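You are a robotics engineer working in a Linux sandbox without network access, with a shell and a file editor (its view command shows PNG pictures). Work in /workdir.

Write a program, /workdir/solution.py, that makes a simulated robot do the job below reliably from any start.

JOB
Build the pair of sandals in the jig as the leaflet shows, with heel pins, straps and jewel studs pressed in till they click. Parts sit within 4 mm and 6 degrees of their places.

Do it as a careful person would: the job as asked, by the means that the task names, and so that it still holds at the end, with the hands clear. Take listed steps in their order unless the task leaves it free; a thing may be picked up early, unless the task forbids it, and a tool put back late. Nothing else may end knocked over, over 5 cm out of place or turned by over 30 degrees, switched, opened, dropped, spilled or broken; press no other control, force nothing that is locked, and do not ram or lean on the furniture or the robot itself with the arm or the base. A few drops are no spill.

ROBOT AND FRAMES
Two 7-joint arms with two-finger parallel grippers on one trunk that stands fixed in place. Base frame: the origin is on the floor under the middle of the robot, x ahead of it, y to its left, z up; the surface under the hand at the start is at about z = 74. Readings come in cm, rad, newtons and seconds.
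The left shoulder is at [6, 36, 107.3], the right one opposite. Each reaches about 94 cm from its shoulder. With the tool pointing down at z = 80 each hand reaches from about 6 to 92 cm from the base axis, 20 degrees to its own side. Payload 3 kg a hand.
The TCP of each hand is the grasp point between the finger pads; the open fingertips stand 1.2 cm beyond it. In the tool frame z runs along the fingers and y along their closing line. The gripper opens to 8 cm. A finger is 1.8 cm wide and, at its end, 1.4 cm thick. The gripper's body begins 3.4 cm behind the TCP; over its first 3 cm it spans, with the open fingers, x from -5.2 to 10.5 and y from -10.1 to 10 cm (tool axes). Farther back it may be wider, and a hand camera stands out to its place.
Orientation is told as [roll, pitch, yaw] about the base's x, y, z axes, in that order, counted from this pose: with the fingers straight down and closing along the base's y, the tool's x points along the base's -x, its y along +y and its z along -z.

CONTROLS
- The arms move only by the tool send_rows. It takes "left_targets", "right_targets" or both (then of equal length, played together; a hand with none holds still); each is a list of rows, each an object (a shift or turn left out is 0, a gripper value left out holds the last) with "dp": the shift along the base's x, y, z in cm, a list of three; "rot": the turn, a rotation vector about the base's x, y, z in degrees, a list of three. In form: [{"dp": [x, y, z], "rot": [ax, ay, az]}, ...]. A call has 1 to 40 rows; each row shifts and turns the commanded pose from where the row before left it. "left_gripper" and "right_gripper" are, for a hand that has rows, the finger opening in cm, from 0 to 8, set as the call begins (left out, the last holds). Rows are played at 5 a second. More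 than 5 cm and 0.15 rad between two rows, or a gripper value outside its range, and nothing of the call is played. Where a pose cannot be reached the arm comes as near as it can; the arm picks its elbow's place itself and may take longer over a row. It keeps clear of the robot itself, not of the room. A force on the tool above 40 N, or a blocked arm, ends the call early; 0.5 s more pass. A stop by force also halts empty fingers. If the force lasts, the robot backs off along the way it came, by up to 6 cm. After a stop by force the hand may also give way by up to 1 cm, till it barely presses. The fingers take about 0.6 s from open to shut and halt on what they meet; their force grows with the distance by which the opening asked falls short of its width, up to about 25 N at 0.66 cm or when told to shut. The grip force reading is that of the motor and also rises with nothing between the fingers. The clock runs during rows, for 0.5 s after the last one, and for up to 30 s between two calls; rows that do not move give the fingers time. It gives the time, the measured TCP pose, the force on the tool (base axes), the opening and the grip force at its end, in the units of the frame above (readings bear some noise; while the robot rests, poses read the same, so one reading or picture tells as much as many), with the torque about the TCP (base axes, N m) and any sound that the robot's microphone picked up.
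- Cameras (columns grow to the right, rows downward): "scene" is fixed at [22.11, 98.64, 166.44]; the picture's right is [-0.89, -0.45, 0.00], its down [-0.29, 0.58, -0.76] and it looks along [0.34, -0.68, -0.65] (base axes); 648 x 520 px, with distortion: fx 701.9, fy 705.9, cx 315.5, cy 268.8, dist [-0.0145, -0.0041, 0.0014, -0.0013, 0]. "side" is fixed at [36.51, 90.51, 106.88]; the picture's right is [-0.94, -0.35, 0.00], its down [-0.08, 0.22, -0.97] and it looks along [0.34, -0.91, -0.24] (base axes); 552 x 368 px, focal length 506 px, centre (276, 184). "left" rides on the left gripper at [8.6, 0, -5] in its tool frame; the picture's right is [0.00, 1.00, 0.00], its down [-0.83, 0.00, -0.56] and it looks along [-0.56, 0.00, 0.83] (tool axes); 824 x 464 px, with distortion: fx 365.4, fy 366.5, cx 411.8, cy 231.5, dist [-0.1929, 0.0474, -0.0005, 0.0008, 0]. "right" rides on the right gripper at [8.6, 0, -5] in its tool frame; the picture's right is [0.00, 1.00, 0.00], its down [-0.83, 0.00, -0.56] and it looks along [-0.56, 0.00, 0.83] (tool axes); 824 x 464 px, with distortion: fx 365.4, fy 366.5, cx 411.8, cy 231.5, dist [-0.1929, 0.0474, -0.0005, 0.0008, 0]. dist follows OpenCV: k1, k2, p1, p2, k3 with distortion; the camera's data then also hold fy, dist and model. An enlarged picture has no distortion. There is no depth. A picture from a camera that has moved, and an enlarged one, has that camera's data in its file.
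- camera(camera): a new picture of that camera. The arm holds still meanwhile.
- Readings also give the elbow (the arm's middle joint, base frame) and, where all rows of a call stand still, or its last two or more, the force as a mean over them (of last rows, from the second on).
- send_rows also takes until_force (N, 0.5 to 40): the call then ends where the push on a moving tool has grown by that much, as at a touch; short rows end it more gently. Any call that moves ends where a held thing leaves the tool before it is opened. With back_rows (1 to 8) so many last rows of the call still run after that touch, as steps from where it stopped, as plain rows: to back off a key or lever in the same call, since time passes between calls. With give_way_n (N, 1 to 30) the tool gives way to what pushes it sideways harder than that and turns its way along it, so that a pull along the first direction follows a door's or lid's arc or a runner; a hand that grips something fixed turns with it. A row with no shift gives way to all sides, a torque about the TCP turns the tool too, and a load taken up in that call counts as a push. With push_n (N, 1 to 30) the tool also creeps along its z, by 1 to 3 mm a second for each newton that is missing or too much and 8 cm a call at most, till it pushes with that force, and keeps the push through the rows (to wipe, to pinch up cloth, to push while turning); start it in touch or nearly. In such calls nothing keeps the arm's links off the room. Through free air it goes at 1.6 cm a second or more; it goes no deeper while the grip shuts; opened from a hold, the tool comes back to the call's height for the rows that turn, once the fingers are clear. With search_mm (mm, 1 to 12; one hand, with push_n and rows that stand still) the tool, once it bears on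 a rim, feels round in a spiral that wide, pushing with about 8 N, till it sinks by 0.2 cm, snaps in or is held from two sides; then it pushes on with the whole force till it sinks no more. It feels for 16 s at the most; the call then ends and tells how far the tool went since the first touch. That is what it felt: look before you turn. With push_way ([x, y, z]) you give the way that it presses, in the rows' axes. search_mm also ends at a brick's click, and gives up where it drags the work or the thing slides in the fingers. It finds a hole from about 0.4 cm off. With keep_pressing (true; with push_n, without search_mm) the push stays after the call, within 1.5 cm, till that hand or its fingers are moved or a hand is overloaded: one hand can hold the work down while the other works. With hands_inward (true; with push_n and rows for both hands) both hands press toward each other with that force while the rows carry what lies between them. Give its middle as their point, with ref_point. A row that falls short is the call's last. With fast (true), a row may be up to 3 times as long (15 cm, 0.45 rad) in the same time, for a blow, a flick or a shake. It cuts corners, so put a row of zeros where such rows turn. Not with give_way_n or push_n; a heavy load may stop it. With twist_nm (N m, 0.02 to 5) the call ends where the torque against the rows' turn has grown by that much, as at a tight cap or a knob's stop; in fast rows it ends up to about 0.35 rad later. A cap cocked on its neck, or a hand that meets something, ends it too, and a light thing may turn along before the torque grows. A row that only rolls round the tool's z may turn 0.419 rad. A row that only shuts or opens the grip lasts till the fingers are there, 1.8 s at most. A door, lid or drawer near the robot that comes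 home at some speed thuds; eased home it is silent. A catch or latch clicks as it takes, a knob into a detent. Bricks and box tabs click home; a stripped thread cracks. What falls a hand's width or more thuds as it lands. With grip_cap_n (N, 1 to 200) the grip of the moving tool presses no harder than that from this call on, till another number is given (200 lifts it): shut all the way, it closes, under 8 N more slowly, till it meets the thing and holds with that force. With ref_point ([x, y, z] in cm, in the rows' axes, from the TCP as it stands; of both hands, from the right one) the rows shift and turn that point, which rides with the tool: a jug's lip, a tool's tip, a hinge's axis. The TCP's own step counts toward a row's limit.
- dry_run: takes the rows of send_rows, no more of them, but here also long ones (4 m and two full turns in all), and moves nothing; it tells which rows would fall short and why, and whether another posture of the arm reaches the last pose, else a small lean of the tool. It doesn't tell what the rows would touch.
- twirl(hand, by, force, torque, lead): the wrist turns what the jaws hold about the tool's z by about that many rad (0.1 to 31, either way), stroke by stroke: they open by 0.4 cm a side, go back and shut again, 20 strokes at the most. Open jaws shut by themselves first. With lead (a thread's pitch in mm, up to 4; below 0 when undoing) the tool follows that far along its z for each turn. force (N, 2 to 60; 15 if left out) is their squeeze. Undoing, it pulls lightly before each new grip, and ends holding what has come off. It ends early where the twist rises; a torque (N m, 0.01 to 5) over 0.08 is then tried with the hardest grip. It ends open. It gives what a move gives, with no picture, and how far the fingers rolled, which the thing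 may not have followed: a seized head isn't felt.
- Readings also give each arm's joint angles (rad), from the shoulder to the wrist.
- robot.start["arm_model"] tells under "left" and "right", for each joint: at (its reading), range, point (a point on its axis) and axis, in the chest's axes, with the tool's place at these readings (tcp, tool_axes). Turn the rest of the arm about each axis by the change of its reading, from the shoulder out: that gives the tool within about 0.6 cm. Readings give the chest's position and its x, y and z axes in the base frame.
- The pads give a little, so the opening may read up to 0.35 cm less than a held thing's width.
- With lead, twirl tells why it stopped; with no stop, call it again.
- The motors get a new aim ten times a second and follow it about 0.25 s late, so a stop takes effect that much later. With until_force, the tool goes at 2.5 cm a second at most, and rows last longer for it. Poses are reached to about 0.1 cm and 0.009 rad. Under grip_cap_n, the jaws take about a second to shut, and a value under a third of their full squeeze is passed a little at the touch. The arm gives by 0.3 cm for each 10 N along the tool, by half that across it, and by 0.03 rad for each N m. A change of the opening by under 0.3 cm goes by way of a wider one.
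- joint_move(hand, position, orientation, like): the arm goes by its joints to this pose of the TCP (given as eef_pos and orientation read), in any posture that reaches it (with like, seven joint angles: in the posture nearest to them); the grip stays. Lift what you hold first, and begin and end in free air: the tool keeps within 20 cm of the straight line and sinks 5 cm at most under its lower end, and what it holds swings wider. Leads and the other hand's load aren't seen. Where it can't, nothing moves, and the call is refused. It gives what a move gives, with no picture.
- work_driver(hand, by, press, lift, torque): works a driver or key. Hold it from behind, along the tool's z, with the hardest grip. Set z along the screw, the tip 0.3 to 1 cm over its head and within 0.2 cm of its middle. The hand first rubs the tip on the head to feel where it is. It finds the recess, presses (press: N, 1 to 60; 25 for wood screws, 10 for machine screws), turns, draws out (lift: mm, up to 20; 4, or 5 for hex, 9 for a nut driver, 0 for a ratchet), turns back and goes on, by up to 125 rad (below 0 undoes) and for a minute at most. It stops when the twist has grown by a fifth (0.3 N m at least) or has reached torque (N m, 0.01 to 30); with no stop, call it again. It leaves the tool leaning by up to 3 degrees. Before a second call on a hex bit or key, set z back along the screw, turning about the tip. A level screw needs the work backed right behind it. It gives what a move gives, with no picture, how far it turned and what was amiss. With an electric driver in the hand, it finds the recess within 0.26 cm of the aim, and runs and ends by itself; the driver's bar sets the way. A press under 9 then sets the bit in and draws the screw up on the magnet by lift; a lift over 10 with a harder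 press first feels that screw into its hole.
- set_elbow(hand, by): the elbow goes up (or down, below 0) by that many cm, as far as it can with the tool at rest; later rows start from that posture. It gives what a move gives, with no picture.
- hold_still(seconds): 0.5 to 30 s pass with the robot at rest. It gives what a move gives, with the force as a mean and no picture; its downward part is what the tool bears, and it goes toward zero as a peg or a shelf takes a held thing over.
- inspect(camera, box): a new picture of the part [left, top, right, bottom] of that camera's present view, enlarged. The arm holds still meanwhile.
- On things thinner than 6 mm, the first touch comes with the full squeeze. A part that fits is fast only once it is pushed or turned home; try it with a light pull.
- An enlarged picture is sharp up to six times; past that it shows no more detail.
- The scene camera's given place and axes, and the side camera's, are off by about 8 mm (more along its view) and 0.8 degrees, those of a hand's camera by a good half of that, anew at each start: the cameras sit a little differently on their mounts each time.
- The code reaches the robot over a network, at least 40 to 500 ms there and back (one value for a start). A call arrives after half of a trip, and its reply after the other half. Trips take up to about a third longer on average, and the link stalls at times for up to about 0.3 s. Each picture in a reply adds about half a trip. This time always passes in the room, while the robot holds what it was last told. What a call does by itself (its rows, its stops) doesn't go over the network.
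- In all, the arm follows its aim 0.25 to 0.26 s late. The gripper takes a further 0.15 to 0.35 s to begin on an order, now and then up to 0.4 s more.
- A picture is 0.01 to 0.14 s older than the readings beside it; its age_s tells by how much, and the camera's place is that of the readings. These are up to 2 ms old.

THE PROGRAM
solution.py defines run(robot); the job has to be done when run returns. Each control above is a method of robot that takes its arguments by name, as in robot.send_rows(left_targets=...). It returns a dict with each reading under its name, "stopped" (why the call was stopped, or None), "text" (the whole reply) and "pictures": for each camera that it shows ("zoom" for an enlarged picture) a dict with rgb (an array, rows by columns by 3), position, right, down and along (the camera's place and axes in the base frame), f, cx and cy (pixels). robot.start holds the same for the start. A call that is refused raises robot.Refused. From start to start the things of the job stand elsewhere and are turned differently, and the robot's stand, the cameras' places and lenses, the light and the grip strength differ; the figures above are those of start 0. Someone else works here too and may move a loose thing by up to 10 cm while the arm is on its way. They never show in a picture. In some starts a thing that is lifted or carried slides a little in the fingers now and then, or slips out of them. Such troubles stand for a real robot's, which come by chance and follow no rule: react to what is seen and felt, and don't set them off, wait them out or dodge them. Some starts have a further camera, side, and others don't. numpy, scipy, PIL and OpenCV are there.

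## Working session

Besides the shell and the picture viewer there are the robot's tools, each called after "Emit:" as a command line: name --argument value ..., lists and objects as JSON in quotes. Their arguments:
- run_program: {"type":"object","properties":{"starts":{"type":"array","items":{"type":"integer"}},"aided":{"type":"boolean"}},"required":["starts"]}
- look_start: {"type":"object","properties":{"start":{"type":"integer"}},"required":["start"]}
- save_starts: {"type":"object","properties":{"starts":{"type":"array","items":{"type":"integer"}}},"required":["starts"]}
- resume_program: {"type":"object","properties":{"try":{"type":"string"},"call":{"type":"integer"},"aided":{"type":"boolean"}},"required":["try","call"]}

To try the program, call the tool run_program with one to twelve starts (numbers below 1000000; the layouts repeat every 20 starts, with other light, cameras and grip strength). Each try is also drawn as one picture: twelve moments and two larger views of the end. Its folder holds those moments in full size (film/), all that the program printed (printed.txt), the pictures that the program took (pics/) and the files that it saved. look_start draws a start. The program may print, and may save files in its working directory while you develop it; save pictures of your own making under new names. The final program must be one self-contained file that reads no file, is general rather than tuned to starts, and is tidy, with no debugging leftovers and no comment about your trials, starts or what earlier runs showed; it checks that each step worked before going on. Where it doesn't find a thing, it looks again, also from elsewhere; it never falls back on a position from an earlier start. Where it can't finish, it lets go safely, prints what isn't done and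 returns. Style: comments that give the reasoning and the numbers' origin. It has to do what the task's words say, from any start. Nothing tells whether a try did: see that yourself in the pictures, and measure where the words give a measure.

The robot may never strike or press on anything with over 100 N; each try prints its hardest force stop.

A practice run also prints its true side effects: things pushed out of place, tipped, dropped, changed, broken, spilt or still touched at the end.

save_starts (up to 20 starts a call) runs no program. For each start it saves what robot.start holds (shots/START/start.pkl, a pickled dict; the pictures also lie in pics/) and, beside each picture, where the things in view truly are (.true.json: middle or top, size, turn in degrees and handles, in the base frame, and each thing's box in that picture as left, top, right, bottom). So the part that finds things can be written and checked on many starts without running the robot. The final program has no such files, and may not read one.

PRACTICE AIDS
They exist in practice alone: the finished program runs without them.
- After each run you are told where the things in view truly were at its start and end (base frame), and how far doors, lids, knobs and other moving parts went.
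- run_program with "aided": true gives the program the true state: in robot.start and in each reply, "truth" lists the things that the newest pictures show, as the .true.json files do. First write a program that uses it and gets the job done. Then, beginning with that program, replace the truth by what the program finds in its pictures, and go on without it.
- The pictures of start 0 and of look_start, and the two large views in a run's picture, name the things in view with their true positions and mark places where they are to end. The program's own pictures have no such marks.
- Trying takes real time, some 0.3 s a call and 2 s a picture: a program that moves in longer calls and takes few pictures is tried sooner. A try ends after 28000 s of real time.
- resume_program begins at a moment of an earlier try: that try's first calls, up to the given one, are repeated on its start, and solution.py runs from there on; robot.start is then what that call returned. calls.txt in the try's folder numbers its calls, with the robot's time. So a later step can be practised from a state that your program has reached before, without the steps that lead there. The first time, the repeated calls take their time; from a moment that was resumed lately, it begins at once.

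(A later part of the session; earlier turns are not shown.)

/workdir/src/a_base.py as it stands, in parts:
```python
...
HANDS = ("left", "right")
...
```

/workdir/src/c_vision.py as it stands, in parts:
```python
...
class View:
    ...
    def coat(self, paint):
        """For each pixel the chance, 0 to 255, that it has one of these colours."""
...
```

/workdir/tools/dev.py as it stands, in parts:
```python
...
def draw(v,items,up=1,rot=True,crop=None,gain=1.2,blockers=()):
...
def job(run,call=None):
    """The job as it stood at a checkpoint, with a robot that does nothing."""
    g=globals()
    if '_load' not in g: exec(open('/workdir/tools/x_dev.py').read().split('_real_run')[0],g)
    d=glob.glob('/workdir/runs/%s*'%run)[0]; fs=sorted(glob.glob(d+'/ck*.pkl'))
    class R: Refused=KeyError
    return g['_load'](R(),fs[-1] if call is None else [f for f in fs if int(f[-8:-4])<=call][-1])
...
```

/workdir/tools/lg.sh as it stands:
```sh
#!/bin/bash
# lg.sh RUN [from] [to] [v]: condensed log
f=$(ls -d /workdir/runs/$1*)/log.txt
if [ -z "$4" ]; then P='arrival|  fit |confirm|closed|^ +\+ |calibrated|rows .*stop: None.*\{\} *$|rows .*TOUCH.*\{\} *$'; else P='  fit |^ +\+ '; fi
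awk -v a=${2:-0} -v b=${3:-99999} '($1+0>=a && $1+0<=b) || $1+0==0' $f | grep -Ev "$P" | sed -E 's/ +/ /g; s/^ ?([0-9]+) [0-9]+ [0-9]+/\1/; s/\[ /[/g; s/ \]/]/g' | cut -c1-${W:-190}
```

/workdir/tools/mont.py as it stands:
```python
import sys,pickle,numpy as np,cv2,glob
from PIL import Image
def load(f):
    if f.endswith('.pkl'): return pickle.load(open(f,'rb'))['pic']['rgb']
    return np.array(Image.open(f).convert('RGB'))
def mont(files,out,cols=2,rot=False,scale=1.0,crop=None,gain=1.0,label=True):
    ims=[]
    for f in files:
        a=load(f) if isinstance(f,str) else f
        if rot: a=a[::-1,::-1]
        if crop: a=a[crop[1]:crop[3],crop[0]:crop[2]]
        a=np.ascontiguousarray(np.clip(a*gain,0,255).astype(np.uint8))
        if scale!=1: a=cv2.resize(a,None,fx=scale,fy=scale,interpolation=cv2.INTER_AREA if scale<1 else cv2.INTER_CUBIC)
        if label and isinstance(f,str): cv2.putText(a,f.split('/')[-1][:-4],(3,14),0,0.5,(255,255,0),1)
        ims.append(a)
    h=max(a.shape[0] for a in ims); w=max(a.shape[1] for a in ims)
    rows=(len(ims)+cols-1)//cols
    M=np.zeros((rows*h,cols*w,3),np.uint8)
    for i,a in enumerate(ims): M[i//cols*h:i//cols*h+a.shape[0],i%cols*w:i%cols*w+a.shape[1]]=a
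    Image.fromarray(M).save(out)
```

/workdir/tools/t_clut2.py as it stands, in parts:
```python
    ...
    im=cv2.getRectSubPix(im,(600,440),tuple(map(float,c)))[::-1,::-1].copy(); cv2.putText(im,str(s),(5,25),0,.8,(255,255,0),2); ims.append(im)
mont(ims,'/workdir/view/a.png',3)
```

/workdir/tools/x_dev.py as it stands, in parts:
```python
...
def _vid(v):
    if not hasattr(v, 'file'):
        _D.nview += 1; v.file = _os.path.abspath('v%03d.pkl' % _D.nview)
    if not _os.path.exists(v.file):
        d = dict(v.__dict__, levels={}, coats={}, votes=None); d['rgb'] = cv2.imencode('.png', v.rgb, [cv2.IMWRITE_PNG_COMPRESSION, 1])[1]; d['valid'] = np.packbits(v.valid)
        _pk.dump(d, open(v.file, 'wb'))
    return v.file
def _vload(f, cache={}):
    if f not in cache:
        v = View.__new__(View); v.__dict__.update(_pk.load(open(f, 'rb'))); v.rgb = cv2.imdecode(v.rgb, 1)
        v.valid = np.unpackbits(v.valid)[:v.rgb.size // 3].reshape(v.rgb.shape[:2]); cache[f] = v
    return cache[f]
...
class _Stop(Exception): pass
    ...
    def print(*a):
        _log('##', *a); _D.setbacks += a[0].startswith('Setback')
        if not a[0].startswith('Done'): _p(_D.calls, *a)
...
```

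Emit:
run_program --starts '[57,58,63,65,68,71]' --aided true

```text
start 57: the program ran to its end; ended at 1591 s after 848 calls; force stops 0; side effects: none; picture: runs/023_start57/film.png
truly, at the start (base frame, cm): heel tip middle [79.5, 11.8, 75.3], turned -6.0 degrees; pegged heel middle [79.9, 18.6, 76.6], turned -1.0 degrees; left slotted sole middle [61.1, 23.5, 77.3], turned 0.0 degrees; bent shank middle [82.4, 45.0, 74.3], turned 80.0 degrees; left footbed middle [61.1, 34.6, 77.2], turned 0.0 degrees; heel tip middle [91.8, -18.5, 74.9], turned 160.0 degrees; pegged heel middle [78.9, -5.7, 76.6], turned -131.0 degrees; right slotted sole middle [61.1, -9.5, 77.3], turned 0.0 degrees; bent shank middle [57.3, -30.9, 74.3], turned -79.0 degrees; right footbed middle [61.1, -20.6, 77.2], turned 0.0 degrees; padded heel pin middle [59.5, 7.7, 75.7], turned -3.0 degrees; tall silver strap middle [72.1, 3.5, 77.6], turned 28.0 degrees; low glitter strap middle [94.8, 34.5, 75.9], turned -60.0 degrees; jewel stud middle [75.2, 44.3, 74.8], turned 81.0 degrees; padded heel pin middle [71.1, 11.8, 75.7], turned -89.0 degrees; tall silver strap middle [83.6, -33.2, 76.8], turned 122.0 degrees
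truly, at the end (base frame, cm): heel tip middle [52.4, 12.0, 75.7], turned 0.0 degrees; pegged heel middle [52.3, 11.9, 77.6], turned 0.0 degrees; left slotted sole middle [61.1, 12.0, 77.1], turned 1.0 degrees; bent shank middle [55.8, 11.9, 77.6], turned 0.0 degrees; left footbed middle [61.1, 12.1, 77.6], turned 1.0 degrees; heel tip middle [52.3, 2.0, 75.7], turned 0.0 degrees; pegged heel middle [52.3, 2.0, 77.6], turned 0.0 degrees; right slotted sole middle [61.1, 2.0, 77.1], turned 0.0 degrees; bent shank middle [55.8, 2.0, 77.6], turned 0.0 degrees; right footbed middle [61.1, 2.0, 77.6], turned 0.0 degrees; padded heel pin middle [52.6, 2.0, 77.8], turned -111.0 degrees; tall silver strap middle [64.5, 12.1, 77.7], turned 1.0 degrees; low glitter strap middle [68.5, 12.1, 76.9], turned 1.0 degrees; jewel stud middle [64.5, 12.1, 80.7], turned 160.0 degrees; padded heel pin middle [52.6, 12.0, 77.7], turned -174.0 degrees; tall silver strap middle [64.5, 2.0, 77.7], turned 0.0 degrees
700 Setback: the low strap slipped out of the right hand

start 58: the program ran to its end; ended at 1597 s after 854 calls; force stops 0; side effects: none; picture: runs/023_start58/film.png
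truly, at the start (base frame, cm): heel tip middle [93.6, 35.0, 74.9], turned 34.0 degrees; pegged heel middle [79.8, 18.9, 76.6], turned 2.0 degrees; left slotted sole middle [61.1, 23.5, 77.3], turned 0.0 degrees; bent shank middle [49.6, 50.2, 74.1], turned -114.0 degrees; left footbed middle [61.1, 34.6, 77.2], turned 0.0 degrees; heel tip middle [91.7, -21.0, 74.9], turned 128.0 degrees; pegged heel middle [76.1, -10.3, 76.6], turned -5.0 degrees; right slotted sole middle [46.7, 1.4, 76.3], turned -98.0 degrees; bent shank middle [62.9, -34.1, 74.3], turned 89.0 degrees; right footbed middle [61.1, -20.6, 77.2], turned 0.0 degrees; padded heel pin middle [66.6, 2.5, 75.7], turned 133.0 degrees; tall silver strap middle [79.6, 10.5, 77.2], turned -140.0 degrees; low glitter strap middle [71.4, 42.2, 76.1], turned -66.0 degrees; jewel stud middle [68.6, 48.3, 74.8], turned 22.0 degrees; padded heel pin middle [56.0, 5.6, 75.7], turned 170.0 degrees; tall silver strap middle [79.6, -37.4, 76.8], turned 164.0 degrees
truly, at the end (base frame, cm): heel tip middle [52.3, 12.1, 75.7], turned 0.0 degrees; pegged heel middle [52.2, 12.1, 77.6], turned -1.0 degrees; left slotted sole middle [61.0, 12.0, 77.1], turned -1.0 degrees; bent shank middle [55.7, 12.1, 77.6], turned -1.0 degrees; left footbed middle [61.0, 12.0, 77.6], turned -1.0 degrees; heel tip middle [52.4, 2.1, 75.7], turned 0.0 degrees; pegged heel middle [52.3, 2.1, 77.6], turned 0.0 degrees; right slotted sole middle [61.1, 2.0, 77.1], turned -1.0 degrees; bent shank middle [55.8, 2.0, 77.6], turned -1.0 degrees; right footbed middle [61.1, 2.0, 77.6], turned -1.0 degrees; padded heel pin middle [52.6, 12.1, 77.8], turned -104.0 degrees; tall silver strap middle [64.4, 11.9, 77.7], turned -1.0 degrees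; low glitter strap middle [68.4, 11.9, 76.9], turned -1.0 degrees; jewel stud middle [64.4, 11.9, 80.7], turned 19.0 degrees; padded heel pin middle [52.7, 2.1, 77.7], turned -2.0 degrees; tall silver strap middle [64.5, 2.0, 77.7], turned 0.0 degrees
150 Setback: the heel tip doesn't lie as it did
307 Setback: the left sole won't go in

start 63: the program ran to its end; ended at 1542 s after 784 calls; force stops 0; side effects: none; picture: runs/023_start63/film.png
truly, at the start (base frame, cm): heel tip middle [79.5, 16.0, 75.3], turned 0.0 degrees; pegged heel middle [78.8, 24.3, 76.6], turned 6.0 degrees; left slotted sole middle [61.1, 28.5, 77.3], turned 0.0 degrees; bent shank middle [72.5, 37.5, 75.8], turned 77.0 degrees; left footbed middle [53.9, 12.5, 76.6], turned -44.0 degrees; heel tip middle [91.2, 36.7, 74.9], turned -87.0 degrees; pegged heel middle [74.9, -31.6, 76.2], turned -51.0 degrees; right slotted sole middle [61.1, -4.5, 77.3], turned 0.0 degrees; bent shank middle [55.8, -30.0, 74.1], turned 29.0 degrees; right footbed middle [61.1, -15.6, 77.2], turned 0.0 degrees; padded heel pin middle [71.9, 6.8, 75.4], turned 101.0 degrees; tall silver strap middle [66.5, 45.0, 77.2], turned -56.0 degrees; low glitter strap middle [72.8, 53.2, 75.9], turned -103.0 degrees; jewel stud middle [52.0, 51.2, 74.8], turned 23.0 degrees; padded heel pin middle [90.8, -17.1, 74.9], turned 97.0 degrees; tall silver strap middle [72.9, 14.7, 77.2], turned -140.0 degrees
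truly, at the end (base frame, cm): heel tip middle [52.4, 6.9, 75.7], turned 0.0 degrees; pegged heel middle [52.3, 16.9, 77.6], turned 0.0 degrees; left slotted sole middle [61.1, 17.0, 77.1], turned 1.0 degrees; bent shank middle [55.8, 16.9, 77.6], turned 0.0 degrees; left footbed middle [61.1, 17.0, 77.6], turned 1.0 degrees; heel tip middle [52.4, 16.9, 75.7], turned 0.0 degrees; pegged heel middle [52.3, 6.9, 77.6], turned 0.0 degrees; right slotted sole middle [61.2, 7.0, 77.1], turned 1.0 degrees; right footbed middle [61.2, 7.1, 77.6], turned 1.0 degrees; padded heel pin middle [52.7, 16.9, 77.7], turned 125.0 degrees; tall silver strap middle [64.6, 7.1, 77.7], turned 2.0 degrees; low glitter strap middle [68.5, 17.1, 76.9], turned -179.0 degrees; jewel stud middle [64.5, 17.1, 80.7], turned 59.0 degrees; padded heel pin middle [52.7, 6.9, 77.8], turned 72.0 degrees; tall silver strap middle [64.5, 17.1, 77.7], turned 1.0 degrees; low glitter strap middle [68.6, 7.1, 76.9], turned -180.0 degrees
312 Setback: the hand met something on its way to the shank
717 Setback: the stud doesn't lie as it did
724 Setback: the stud doesn't lie as it did

start 65: the program ran to its end; ended at 1616 s after 847 calls; force stops 2, the hardest at 40 N; side effects: none; picture: runs/023_start65/film.png
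truly, at the start (base frame, cm): heel tip middle [94.2, 36.5, 74.9], turned 52.0 degrees; pegged heel middle [80.0, 19.6, 76.6], turned 3.0 degrees; left slotted sole middle [61.1, 23.5, 77.3], turned 0.0 degrees; bent shank middle [60.2, 48.9, 74.1], turned -168.0 degrees; left footbed middle [61.1, 34.6, 77.2], turned 0.0 degrees; heel tip middle [79.6, 3.2, 75.3], turned 0.0 degrees; pegged heel middle [88.7, -28.0, 76.2], turned 43.0 degrees; right slotted sole middle [51.1, -1.2, 76.7], turned 20.0 degrees; bent shank middle [52.0, -31.0, 77.1], turned -40.0 degrees; right footbed middle [61.1, -20.6, 77.2], turned 0.0 degrees; padded heel pin middle [81.5, 46.1, 74.9], turned -147.0 degrees; tall silver strap middle [56.5, 13.9, 77.6], turned -127.0 degrees; low glitter strap middle [77.8, 10.3, 76.1], turned 9.0 degrees; jewel stud middle [64.9, 41.6, 75.2], turned 153.0 degrees; padded heel pin middle [78.9, -33.4, 74.9], turned -24.0 degrees; tall silver strap middle [72.7, -10.8, 77.2], turned 27.0 degrees
truly, at the end (base frame, cm): heel tip middle [52.3, 12.1, 75.7], turned 0.0 degrees; pegged heel middle [52.3, 12.1, 77.6], turned -1.0 degrees; left slotted sole middle [61.1, 12.0, 77.1], turned -1.0 degrees; bent shank middle [55.7, 12.0, 77.6], turned -1.0 degrees; left footbed middle [61.1, 12.0, 77.6], turned -1.0 degrees; heel tip middle [52.3, 2.1, 75.7], turned 0.0 degrees; pegged heel middle [52.3, 2.1, 77.6], turned 0.0 degrees; right slotted sole middle [61.1, 2.1, 77.1], turned 0.0 degrees; right footbed middle [61.1, 2.1, 77.6], turned 0.0 degrees; padded heel pin middle [52.6, 12.1, 77.8], turned -89.0 degrees; tall silver strap middle [64.4, 12.0, 77.7], turned 0.0 degrees; low glitter strap middle [68.5, 12.0, 76.9], turned 0.0 degrees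; jewel stud middle [64.4, 12.0, 80.7], turned 27.0 degrees; padded heel pin middle [52.6, 2.1, 77.8], turned -38.0 degrees; tall silver strap middle [64.5, 2.1, 77.7], turned 180.0 degrees; low glitter strap middle [68.5, 2.1, 76.9], turned 1.0 degrees
111 Setback: the fingers didn't close on the heel tip as they should
358 Setback: the hand met something on its way to the shank
368 Setback: the hand met something on its way to the shank
716 Setback: the right footbed of the right sandal doesn't lie as it did

start 68: the program ran to its end; ended at 1377 s after 747 calls; force stops 0; side effects: none; picture: runs/023_start68/film.png
truly, at the start (base frame, cm): heel tip middle [77.2, 26.1, 75.3], turned 114.0 degrees; pegged heel middle [88.2, 37.6, 76.2], turned 120.0 degrees; left slotted sole middle [61.1, 28.5, 77.3], turned 0.0 degrees; bent shank middle [56.2, 52.7, 74.1], turned -178.0 degrees; left footbed middle [61.1, 39.6, 77.2], turned 0.0 degrees; heel tip middle [79.5, -20.2, 75.3], turned 20.0 degrees; pegged heel middle [78.4, -0.9, 76.6], turned 169.0 degrees; right slotted sole middle [61.1, -4.5, 77.3], turned 0.0 degrees; bent shank middle [61.9, -29.7, 74.1], turned 32.0 degrees; right footbed middle [52.6, 13.1, 76.6], turned 2.0 degrees; padded heel pin middle [81.0, 43.9, 76.0], turned -135.0 degrees; tall silver strap middle [91.0, 45.7, 76.8], turned 111.0 degrees; low glitter strap middle [87.3, 52.3, 75.9], turned -85.0 degrees; jewel stud middle [68.6, 18.7, 75.6], turned -91.0 degrees; padded heel pin middle [83.7, -29.3, 74.9], turned 159.0 degrees; tall silver strap middle [64.5, -19.7, 77.2], turned 8.0 degrees
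truly, at the end (base frame, cm): heel tip middle [52.3, 17.1, 75.7], turned -1.0 degrees; pegged heel middle [52.3, 17.1, 77.6], turned 0.0 degrees; left slotted sole middle [61.1, 17.0, 77.1], turned 0.0 degrees; bent shank middle [55.7, 17.1, 77.6], turned 0.0 degrees; left footbed middle [61.1, 16.9, 77.6], turned -1.0 degrees; heel tip middle [52.2, 7.0, 75.7], turned 1.0 degrees; pegged heel middle [52.1, 7.0, 77.6], turned 0.0 degrees; right slotted sole middle [61.0, 7.0, 77.1], turned 0.0 degrees; bent shank middle [55.6, 7.0, 77.6], turned 0.0 degrees; right footbed middle [61.0, 7.0, 77.6], turned 0.0 degrees; padded heel pin middle [52.6, 17.1, 77.8], turned -108.0 degrees; tall silver strap middle [64.5, 16.9, 77.7], turned 179.0 degrees; low glitter strap middle [68.5, 16.9, 76.9], turned 179.0 degrees; jewel stud middle [64.5, 16.9, 80.7], turned 132.0 degrees; padded heel pin middle [52.5, 7.0, 77.7], turned 105.0 degrees; tall silver strap middle [64.4, 7.0, 77.7], turned -1.0 degrees
482 Setback: the right camera can't get a view
659 Setback: the low strap won't go in

start 71: the program did not end by itself; ended at 735 s after 433 calls; force stops 0; side effects: none; picture: runs/023_start71/film.png
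truly, at the start (base frame, cm): heel tip middle [79.0, 10.6, 75.3], turned -7.0 degrees; pegged heel middle [79.0, 21.4, 76.6], turned 10.0 degrees; left slotted sole middle [60.2, 7.1, 76.6], turned -137.0 degrees; bent shank middle [49.2, 48.1, 74.1], turned -178.0 degrees; left footbed middle [61.1, 34.6, 77.2], turned 0.0 degrees; heel tip middle [80.3, 3.1, 75.3], turned 2.0 degrees; pegged heel middle [79.6, -4.7, 76.6], turned 5.0 degrees; right slotted sole middle [61.1, -9.5, 77.3], turned 0.0 degrees; bent shank middle [83.7, -17.7, 74.6], turned -6.0 degrees; right footbed middle [61.1, -20.6, 77.2], turned 0.0 degrees; padded heel pin middle [70.1, 23.1, 75.7], turned 141.0 degrees; tall silver strap middle [73.6, 46.4, 77.0], turned -63.0 degrees; low glitter strap middle [93.2, 35.0, 75.9], turned 86.0 degrees; jewel stud middle [66.3, 48.3, 74.8], turned 104.0 degrees; padded heel pin middle [93.6, -23.1, 74.9], turned 17.0 degrees; tall silver strap middle [67.9, -29.2, 77.2], turned 120.0 degrees
truly, at the end (base frame, cm): heel tip middle [52.3, 12.0, 75.7], turned 0.0 degrees; pegged heel middle [52.3, 12.0, 77.6], turned 0.0 degrees; left slotted sole middle [61.1, 12.0, 77.1], turned 0.0 degrees; bent shank middle [55.7, 11.9, 77.6], turned -1.0 degrees; left footbed middle [61.1, 34.6, 77.2], turned 0.0 degrees; heel tip middle [52.3, 2.1, 75.7], turned -1.0 degrees; pegged heel middle [52.2, 2.1, 77.6], turned -1.0 degrees; right slotted sole middle [61.0, 2.0, 77.1], turned 0.0 degrees; bent shank middle [83.7, -17.7, 74.6], turned -6.0 degrees; right footbed middle [61.1, -20.6, 77.2], turned 0.0 degrees; padded heel pin middle [70.1, 23.1, 75.7], turned 141.0 degrees; tall silver strap middle [73.6, 46.4, 77.0], turned -63.0 degrees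; low glitter strap middle [93.2, 35.0, 75.9], turned 86.0 degrees; jewel stud middle [66.3, 48.3, 74.8], turned 104.0 degrees; padded heel pin middle [93.6, -23.1, 74.9], turned 17.0 degrees; tall silver strap middle [67.9, -29.2, 77.2], turned 120.0 degrees
176 Setback: the heel tip isn't down in its place
322 Setback: the shank slipped out of the left hand
```

```bash
cd /workdir/tools; tail -5 ../runs/023_start71/printed.txt; tail -3 ../runs/023_start71/calls.txt | cut -c1-300; tail -12 ../runs/023_start71/log.txt | cut -c1-330;  W=250 ./lg.sh 023_start71 150 | grep -v "^left_\|^$" ; grep -h "^.*end, cpu" ../runs/023*/log.txt; dmesg 2>/dev/null | tail -5
```

```text
176 Setback: the heel tip isn't down in its place
322 Setback: the shank slipped out of the left hand
431 734.8 s send_rows
432 734.9 s camera
433 735.1 s camera
 401  699 1121          arrival [ 0.11 -0.14  0.22 -0.02  0.04 -0.07]
 402  702 1123       rows left 13 {'left_gripper': 8, 'right_gripper': 8} stop: None F [0.2, 0.3, -0.1] op 8.0 {} 
 405  705 1128       rows left 8 {'left_gripper': 8, 'right_gripper': 8} stop: None F [0.6, 0.2, -0.5] op 8.0 {} 
 408  707 1133       rows left 6 {'left_gripper': 8, 'right_gripper': 8} stop: None F [0.2, -0.1, 0.4] op 8.0 {} 
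 411  710 1138       rows left 8 {'left_gripper': 8, 'right_gripper': 8} stop: None F [-0.4, -0.5, -0.2] op 8.0 {} 
 414  712 1142       rows left 5 {'left_gripper': 8, 'right_gripper': 8} stop: None F [0.1, 0.1, -0.8] op 8.0 {} 
 417  714 1147       rows left 6 {'left_gripper': 8, 'right_gripper': 8} stop: None F [0.4, -0.5, 0.6] op 8.0 {} 
 420  717 1152       rows left 11 {'left_gripper': 8, 'right_gripper': 8} stop: None F [-0.2, 0.2, 0.8] op 8.0 {} 
 423  720 1158       rows left 9 {'left_gripper': 8, 'right_gripper': 8} stop: None F [-0.1, -0.5, -0.2] op 8.0 {} 
 426  723 1164       rows left 8 {'left_gripper': 8, 'right_gripper': 8} stop: None F [-0.2, 0.2, 0.1] op 8.0 {} 
 429  729 1171       rows left 26 {'left_gripper': 8} stop: None F [0.1, 0.2, 0.6] op 8.0 {} 
 431  735 1176       rows left 23 {'left_gripper': 8, 'right_gripper': 8} stop: None F [0.6, -0.9, -0.3] op 8.0 {} 
153 load 0.95 [0.1 -0.04 -0.06] [0.29 0.4 0.51] ['v054', 'v055']
153 support [0.02 0.03 0.03 -0. 0.01 -0.] part [-0.05 -5.11 2.78 0.32 0.48 -0.61]
159 load 0.92 [-0. -0.01 0.] [0.04 -0.17 0.12] ['v056', 'v057']
159 support [0.02 0.04 0.05 0. 0.02 -0.] part [0.03 -4.98 2.71 -0.36 -0.16 -0.19]
161 let go at [-0.04 -5.06 1.04 0.21 -0.57 -0.17]
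165 seat [0.13 0.37] [0.04 -5.01 1.08 0.31 -4.54 0.44] wanted [0.02 -4.96 0.85 0. 0.02 -0.]
170 rows left 10 {'push_n': 8} stop: None F [-2.7, 1.1, 7.0] op 0.01 {} ('', [52.64, 1.94, 77.86])
174 pressed 0
176 seat [0.22 0.38] [0.16 -5.05 1.09 -0.1 -4.48 -1.53] wanted [0.02 -4.96 0.85 0. 0.02 -0.]
176 ## Setback: the heel tip isn't down in its place
183 examined heel tip [0.16 -5.05 1.09 -0.1 -4.48 -1.53] 0.00 -> heel tip [0.24 -5.07 1.11 0.36 -4.87 -1.88] 0.76 True ['v062', 'v063', 'v064']
184 PLAN heel tip [0.24 -5.07 1.11 0.36 -4.87 -1.88] -> heel tip of the right sandal 0.4 l w3.0/4.0 th0 lean4 yaw-91 c0.1 | l w3.0/4.0 th0 lean0 yaw-90 c0.0 
192 load 0.97 [0. -0. 0.01] [0.36 -0.04 0.1] ['v066']
197 load 0.89 [-0.01 -0.01 0.] [-0.21 0.1 -0.02] ['v067', 'v068']
197 support [0.02 0.01 0.06 0.01 0.01 0.01] part [-0.01 -4.95 2.75 0. -0.16 -0.21]
203 load 0.83 [0.02 0.01 -0.01] [-0.43 0.05 -0.53] ['v069', 'v070']
203 support [0.02 0.02 0.05 0.01 0.01 0.] part [0.01 -4.75 2.89 0.19 -0.16 0.77]
206 let go at [-0.02 -4.95 0.93 0.16 -0.25 0.27]
210 seat [0.09 0.07] [-0.05 -5. 0.91 0. -0.05 -0.76] wanted [0.02 -4.98 0.85 0.01 0.01 0.]
210 ## Done: heel tip of the right sandal
212 PLAN heel [26.73 14.51 0.43 0.07 0. 10.7] -> heel of the left sandal 1.0 l w5.3/6.3 th0 lean0 yaw32 c0.2 | l w5.3/6.3 th0 lean0 yaw22 c0.0 
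220 load 0.92 [-0.02 -0.01 -0.01] [-0.07 0.1 -0.] ['v074']
225 load 0.85 [0.06 -0.02 -0.02] [-0.03 0.22 0.04] ['v075', 'v076']
225 support [-0.02 5.02 0.91 0.49 -0.21 -0.73] part [-0.01 5.02 4.24 -0.11 0.38 0.17]
228 let go at [0.04 5.06 1.49 0.39 -0.13 -0.77]
232 seat [0.08 0.09] [0.02 5.04 1.48 -0.18 0.17 -1.02] wanted [-0.02 5.01 1.4 0. 0. -0.73]
232 ## Done: heel of the left sandal
234 PLAN heel [27.36 -11.63 0.42 0.09 -0.09 5.24] -> heel of the right sandal 1.4 r w5.3/6.3 th8 lean9 yaw27 c0.8 | r w5.3/6.3 th8 lean8 yaw21 c0.1 
241 load 0.95 [-0.04 0.01 0.05] [0.3 -0.06 0.23] ['v080']
246 load 0.74 [-0.04 -0.04 -0.02] [0.31 -0.49 -0.9] ['v081', 'v082']
246 support [0. -4.94 0.91 0.04 -0.05 -0.97] part [-0.07 -5.03 4.34 0.09 -0.35 0.22]
251 let go at [-0.01 -4.91 1.51 -0.31 0.22 -1.05]
255 seat [0.1 0.09] [-0.02 -4.91 1.46 -0.29 -0.48 -1.56] wanted [0. -4.94 1.4 0. 0. -0.97]
255 ## Done: heel of the right sandal
257 PLAN left sole [-4.82 -52.25 1.41 0.03 -14.02 119.76] -> left sole of the left sandal 1.3 r w5.6/6.6 th0 lean14 yaw-60 c0.1 | r w5.6/6.6 th0 lean0 yaw179 c0.8 
267 load 0.99 [-0.05 -0.08 0.03] [0.09 0.03 0.42] ['v086']
272 load 0.85 [0.2 -0. -0.19] [0.27 -4.1 0.08] ['v087', 'v088']
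272 support [0.1 4.96 1.44 -0.16 0.09 -0.73] part [0.26 4.67 7.53 0.14 4.37 -0.09]
275 load 0.88 [0.01 -0. 0.] [-0.05 -0.1 -0.05] ['v089', 'v090']
275 support [0.09 4.93 1.42 -0.16 0.02 -0.66] part [-0.05 5.06 7.48 -0.02 -0.07 -0.09]
278 let go at [0.08 4.93 4.86 0.07 -0.15 0.32]
282 seat [0.06 0.08] [0.07 4.96 4.83 0.1 -0.16 0.02] wanted [0.09 4.94 4.8 0. 0. 0.28]
282 ## Done: left sole of the left sandal
284 PLAN right sole [-0.02 -16.49 5.01 0.05 0.19 -0.07] -> right sole of the right sandal 1.5 r w5.4/6.4 th0 lean0 yaw175 c0.0 | r w5.4/6.4 th0 lean0 yaw175 c0.0 
291 load 0.97 [-0.03 0.14 0.04] [0.08 0.33 -0.24] ['v094']
296 load 0.88 [0.08 0.03 -0.14] [-0.09 -0.36 -0.13] ['v095', 'v096']
296 support [-0.01 -4.93 1.49 -0.23 -0.38 -1.28] part [0.16 -4.88 7.66 0.28 0.41 -0.23]
301 let go at [-0.06 -4.98 4.82 0.03 -0.31 -0.27]
305 seat [0.07 0.11] [-0.03 -4.98 4.82 0.07 -0.23 -0.41] wanted [-0.03 -4.91 4.8 0. 0. -0.39]
305 ## Done: right sole of the right sandal
311 examined shank [0.15 41.23 0.68 0. -17.53 -177.74] 0.88 -> shank [0.13 41.24 0.73 0.03 -17.53 -177.76] 0.84 True ['v098', 'v099', 'v100']
313 PLAN shank [0.13 41.24 0.73 0.03 -17.53 -177.76] -> shank of the left sandal 4.5 l w1.5/1.9 th8 lean8 yaw2 c1.4 | l w1.5/2.5 th8 lean8 yaw-179 c1.0 
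322 ## Setback: the shank slipped out of the left hand
323 rows left 4 {} stop: stopped in row 1 (left hand): the held thing left the tool; the commanded pose is now the measured one F [-0.2, -0.7, 0.4] op 0.0 {} 
328 examined right sole [-0.03 -4.98 4.82 0.07 -0.23 -0.41] 0.00 -> right sole [-0.02 -4.97 4.81 0.05 -0.09 -0.37] 0.91 True ['v101', 'v102', 'v103']
332 examined left sole [0.07 4.96 4.83 0.1 -0.16 0.02] 0.00 -> left sole [0.05 4.97 4.81 0.01 -0.06 0.12] 0.94 True ['v103', 'v104', 'v105']
340 search [-21.86 22.56] [15.1 59.52] ['v106', 'v107', 'v108', 'v109'] 
347 search [-32.62 42.71] [-11.66 63.67] ['v110', 'v111', 'v112'] missing ['shank', 'low strap'] [('shank', array([-29., 44., 2.]), np.float64(0.38)), ('shank', array([-30., 62., 2.]), np.float64(0.35)), ('shank', array([-30., 58., 2.]), np.float64(0
353 search [-31.71 36.15] [-10.75 57.11] ['v113', 'v114', 'v115'] missing ['shank', 'low strap'] [('shank', array([-31., 50., 2.]), np.float64(0.25)), ('shank', array([-29., 37., 2.]), np.float64(0.24)), ('shank', array([-31., 50., 3.]), np.float64(0
359 search [-32.17 16.64] [-11.21 37.6] ['v116', 'v117', 'v118'] missing ['shank', 'low strap'] [('shank', array([-28., 15., 2.]), np.float64(0.34)), ('shank', array([-29., 33., 2.]), np.float64(0.31)), ('shank', array([-29., 24., 1.]), np.float64(0.
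365 search [-31.35 20.69] [-10.39 41.65] ['v119', 'v120', 'v121'] missing ['shank', 'low strap'] [('shank', array([-30., 39., 0.]), np.float64(0.26)), ('shank', array([-29., 20., 2.]), np.float64(0.19)), ('shank', array([-29., 26., 2.]), np.float64(0
365 ## Done: left sole of the left sandal
365 ## Done: right sole of the right sandal
371 examined shank [0.14 41.01 0.73 -0.02 -17.5 179.47] 0.93 -> shank [0.14 40.98 0.71 -0. -17.59 179.58] 0.63 True ['v122', 'v123', 'v124']
372 PLAN shank [0.14 40.98 0.71 -0. -17.59 179.58] -> shank of the left sandal 4.4 l w1.5/1.9 th17 lean0 yaw0 c2.2 | l w1.5/2.5 th17 lean17 yaw-179 c1.0 
382 load 0.92 [-0.03 -0.17 0.07] [0.7 -0.6 0.19] ['v126']
387 load 0.79 [0.05 0.09 -0.11] [-3.97 -0.74 -0.79] ['v127', 'v128']
387 support [-0.01 4.97 4.83 -0.08 -0.04 0.11] part [0.21 4.93 7.38 -3.72 1.07 2.41]
390 load 0.86 [-0.01 0.02 0.] [-0.99 -0.11 -0.2] ['v129', 'v130']
390 support [-0. 4.96 4.85 -0.13 -0. 0.21] part [-0.05 4.92 7.43 -0.66 -0.13 0.54]
395 let go at [0.05 4.94 5.77 0.27 0.19 -0.04]
399 seat [0.14 0.06] [-0.05 4.96 5.25 0.52 0.01 -0.89] wanted [-0. 4.96 5.2 0. 0. 0.21]
399 ## Done: shank of the left sandal
 848 1591 2229 end, cpu 448 rss 1048
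 854 1597 2277 end, cpu 400 rss 1025
 784 1542 2095 end, cpu 398 rss 786
 847 1616 2278 end, cpu 452 rss 1154
 747 1377 1983 end, cpu 406 rss 795
```

```bash
cd /workdir/tools; export OMP_NUM_THREADS=1 PYTHONPATH=$PYTHONPATH:/workdir/tools; cat > /tmp/a.py <<'E'
from dev import *
import dev
run='023_start71'
j=job(run,92); d='/workdir/runs/%s/'%run; B=j.bench
V=[dev._vload(d+'v%03d.pkl'%i) for i in range(1,23)]
print([a.cast for a in j.arms],[v.cast for v in V[:2]])
for v in V: v.cast=j.arms[HANDS.index(v.hand)].cast
pal=dict(green=(0,150,0),jig=(0,255,150),wood=(200,140,0),black=(60,60,120),beige=(255,200,200),grey=(200,200,200),brown=(150,0,0),blue=(0,0,255),gold=(255,255,0))
ims=[]
for i in (3,5,8,11):
    v=V[i]; ims.append(draw(v,[(p.shape,p.at) for p in B.parts],gain=1)); 
    ims.append(np.uint8(sum(v.coat((n,))[...,None]/255*np.array(c) for n,c in pal.items()))[::-1,::-1])
mont(ims,'/workdir/view/a.png',2,scale=0.8)
E
python /tmp/a.py
```

```text
[array([0.01, 0.01, 0.04]), array([-0.09, -0.07, -0.05])] [array([0.01, 0.01, 0.04]), array([-0.09, -0.07, -0.05])]
```

View /workdir/view/a.png

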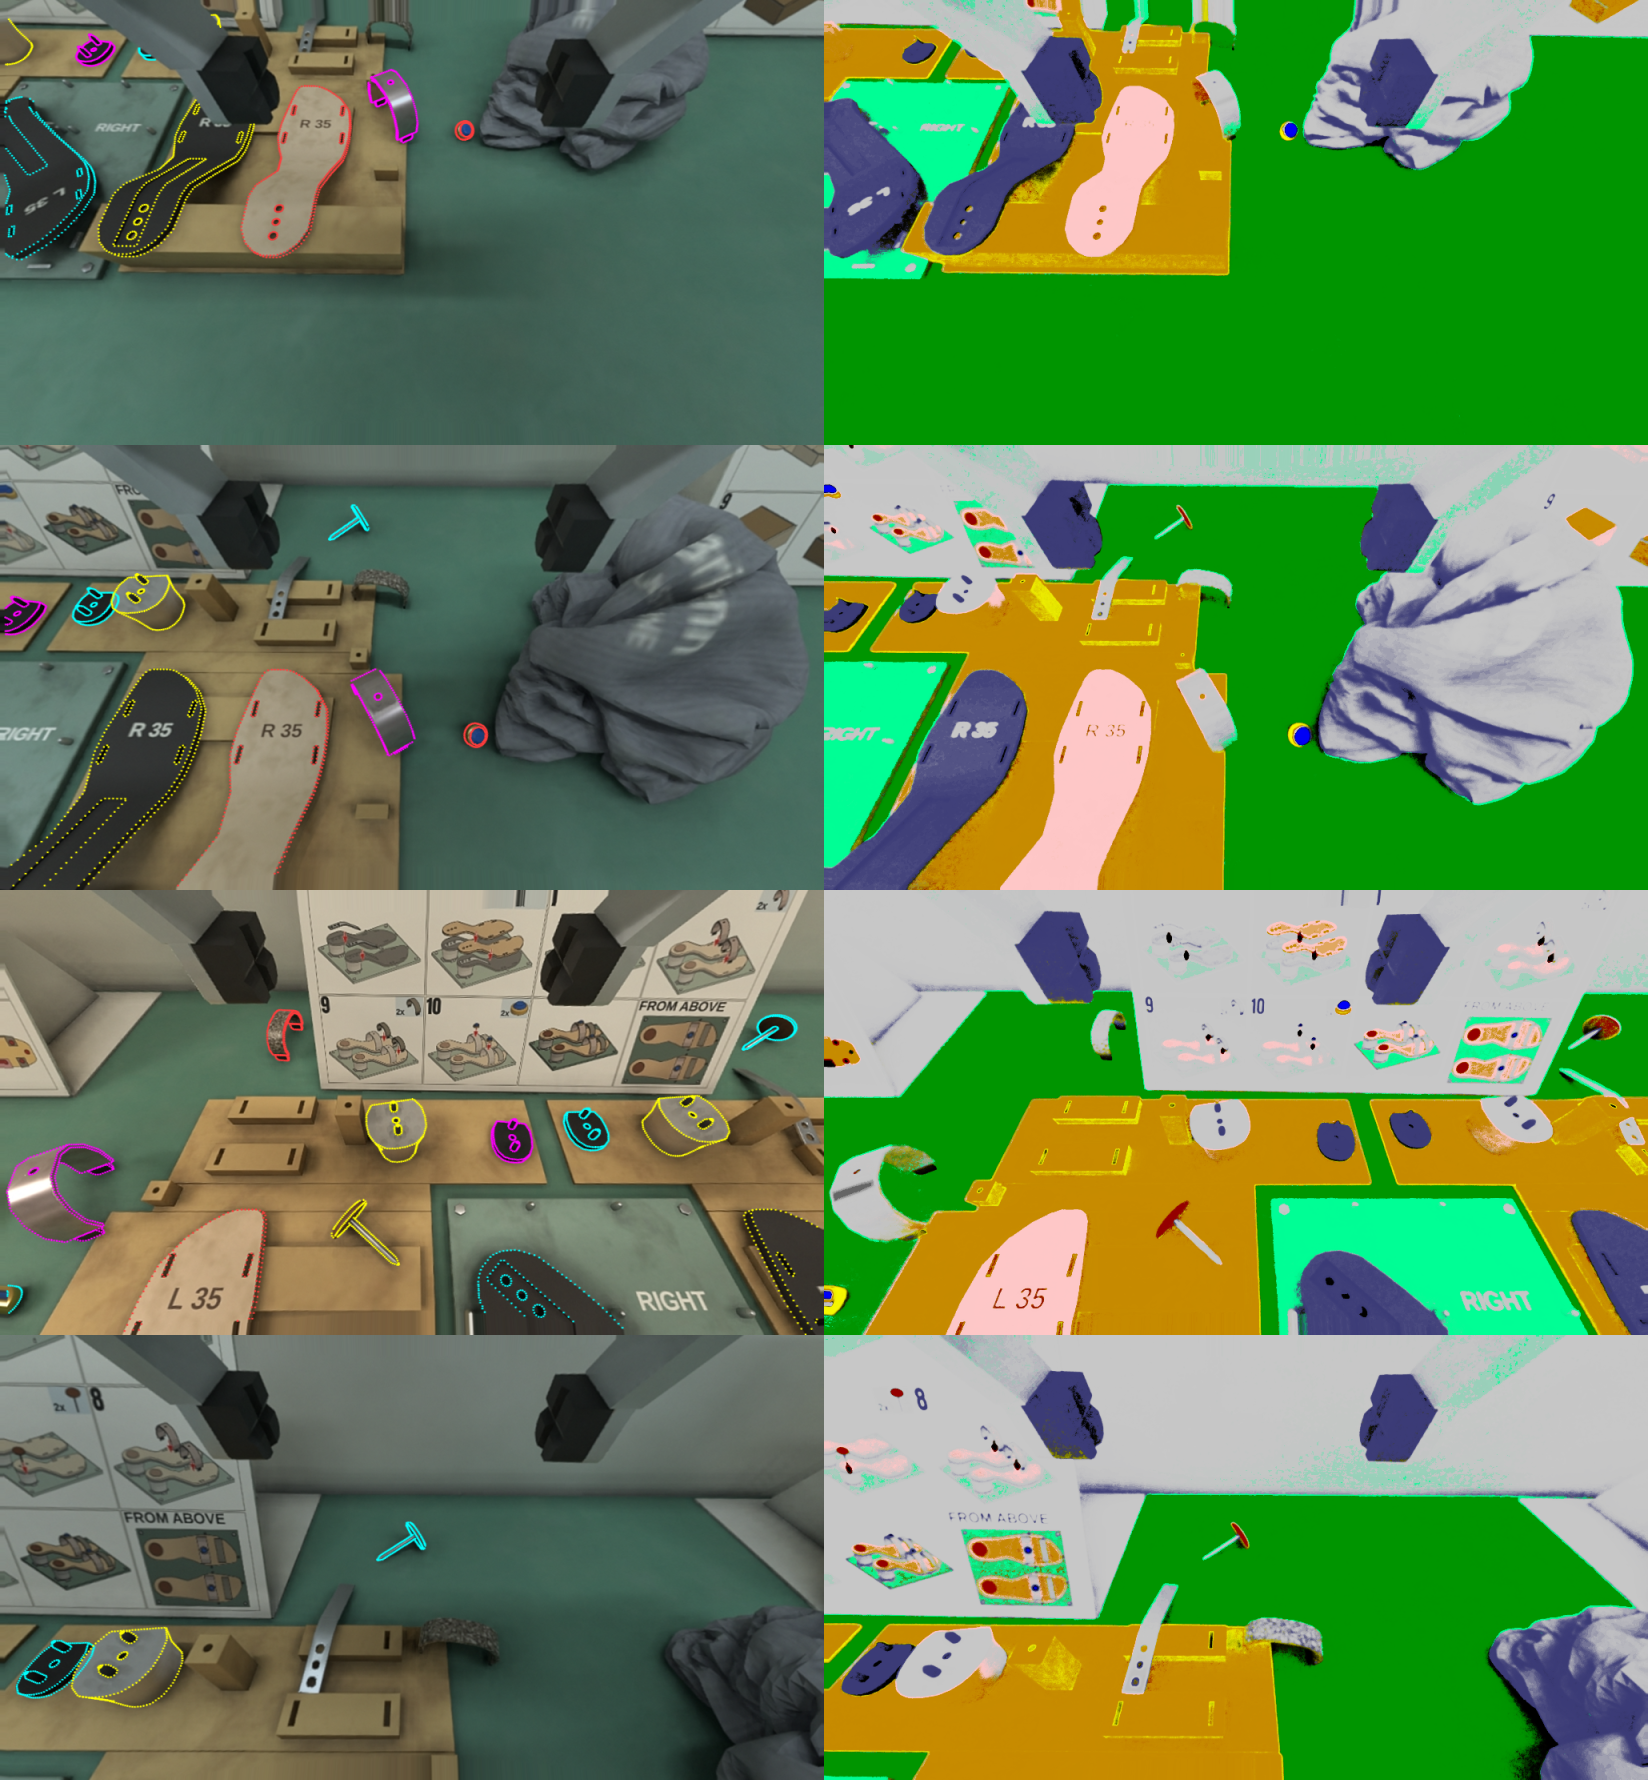

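```bash
cd /workdir; ls; ls src tools runs; wc -l src/*.py; cat tools/build.py; cat devcfg.json
```

```text
devcfg.json
pics
runs
shots
solution.py
src
src_bak1
src_bak2
src_bak3
src_bak4_drag
start0
tools
view
runs:
002_start1
003_start0
004_start0
005_start0
007_start0
007_start1
007_start2
007_start3
007_start4
007_start5
007_start6
007_start7
007_start8
007_start9
008_start10
008_start11
008_start12
008_start13
008_start14
008_start15
008_start16
008_start17
008_start18
008_start19
009_start10
010_start22
010_start23
010_start25
010_start32
011_start21
012_start21
016_start40
016_start41
016_start44
016_start46
017_start42
017_start43
017_start45
017_start48
018_start43
019_start43
020_start43
021_start43
022_start50
022_start51
022_start52
022_start54
023_start57
023_start58
023_start63
023_start65
023_start68
023_start71

src:
a_base.py
b_models.py
c_vision.py
d_search.py
e_arm.py
f_plan.py
g_cell.py
h_work.py
i_job.py

tools:
ba.py
build.py
code1.py
dev.py
e_prec.py
ed.py
grid.py
lg.sh
m_big.py
m_small.py
m_small2.py
mont.py
ov.py
sfit.py
t_a.py
t_cal.py
t_cast.py
t_clut.py
t_clut2.py
t_col.py
t_col2.py
t_dbg.py
t_det.py
t_ik.py
t_leaf.py
t_map.py
t_one.py
t_opt.py
t_plan.py
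t_prof.py
t_reach.py
t_sh.py
t_shove.py
t_show.py
t_why.py
truth.py
x_dev.py
x_survey.py
xlib.py
   199 src/a_base.py
   172 src/b_models.py
   343 src/c_vision.py
   427 src/d_search.py
   365 src/e_arm.py
   403 src/f_plan.py
   196 src/g_cell.py
   295 src/h_work.py
   248 src/i_job.py
  2648 total
import glob,sys
s=''.join(open(f).read() for f in sorted(glob.glob('/workdir/src/*.py')))
for f in sys.argv[1:]: s+='\n\n'+open(f).read()
open('/workdir/solution.py','w').write(s); compile(s,'solution.py','exec'); print(len(s.splitlines()),'lines')
{"setbacks":6,"verbose":1,"fits":1,"seconds":3600}
```

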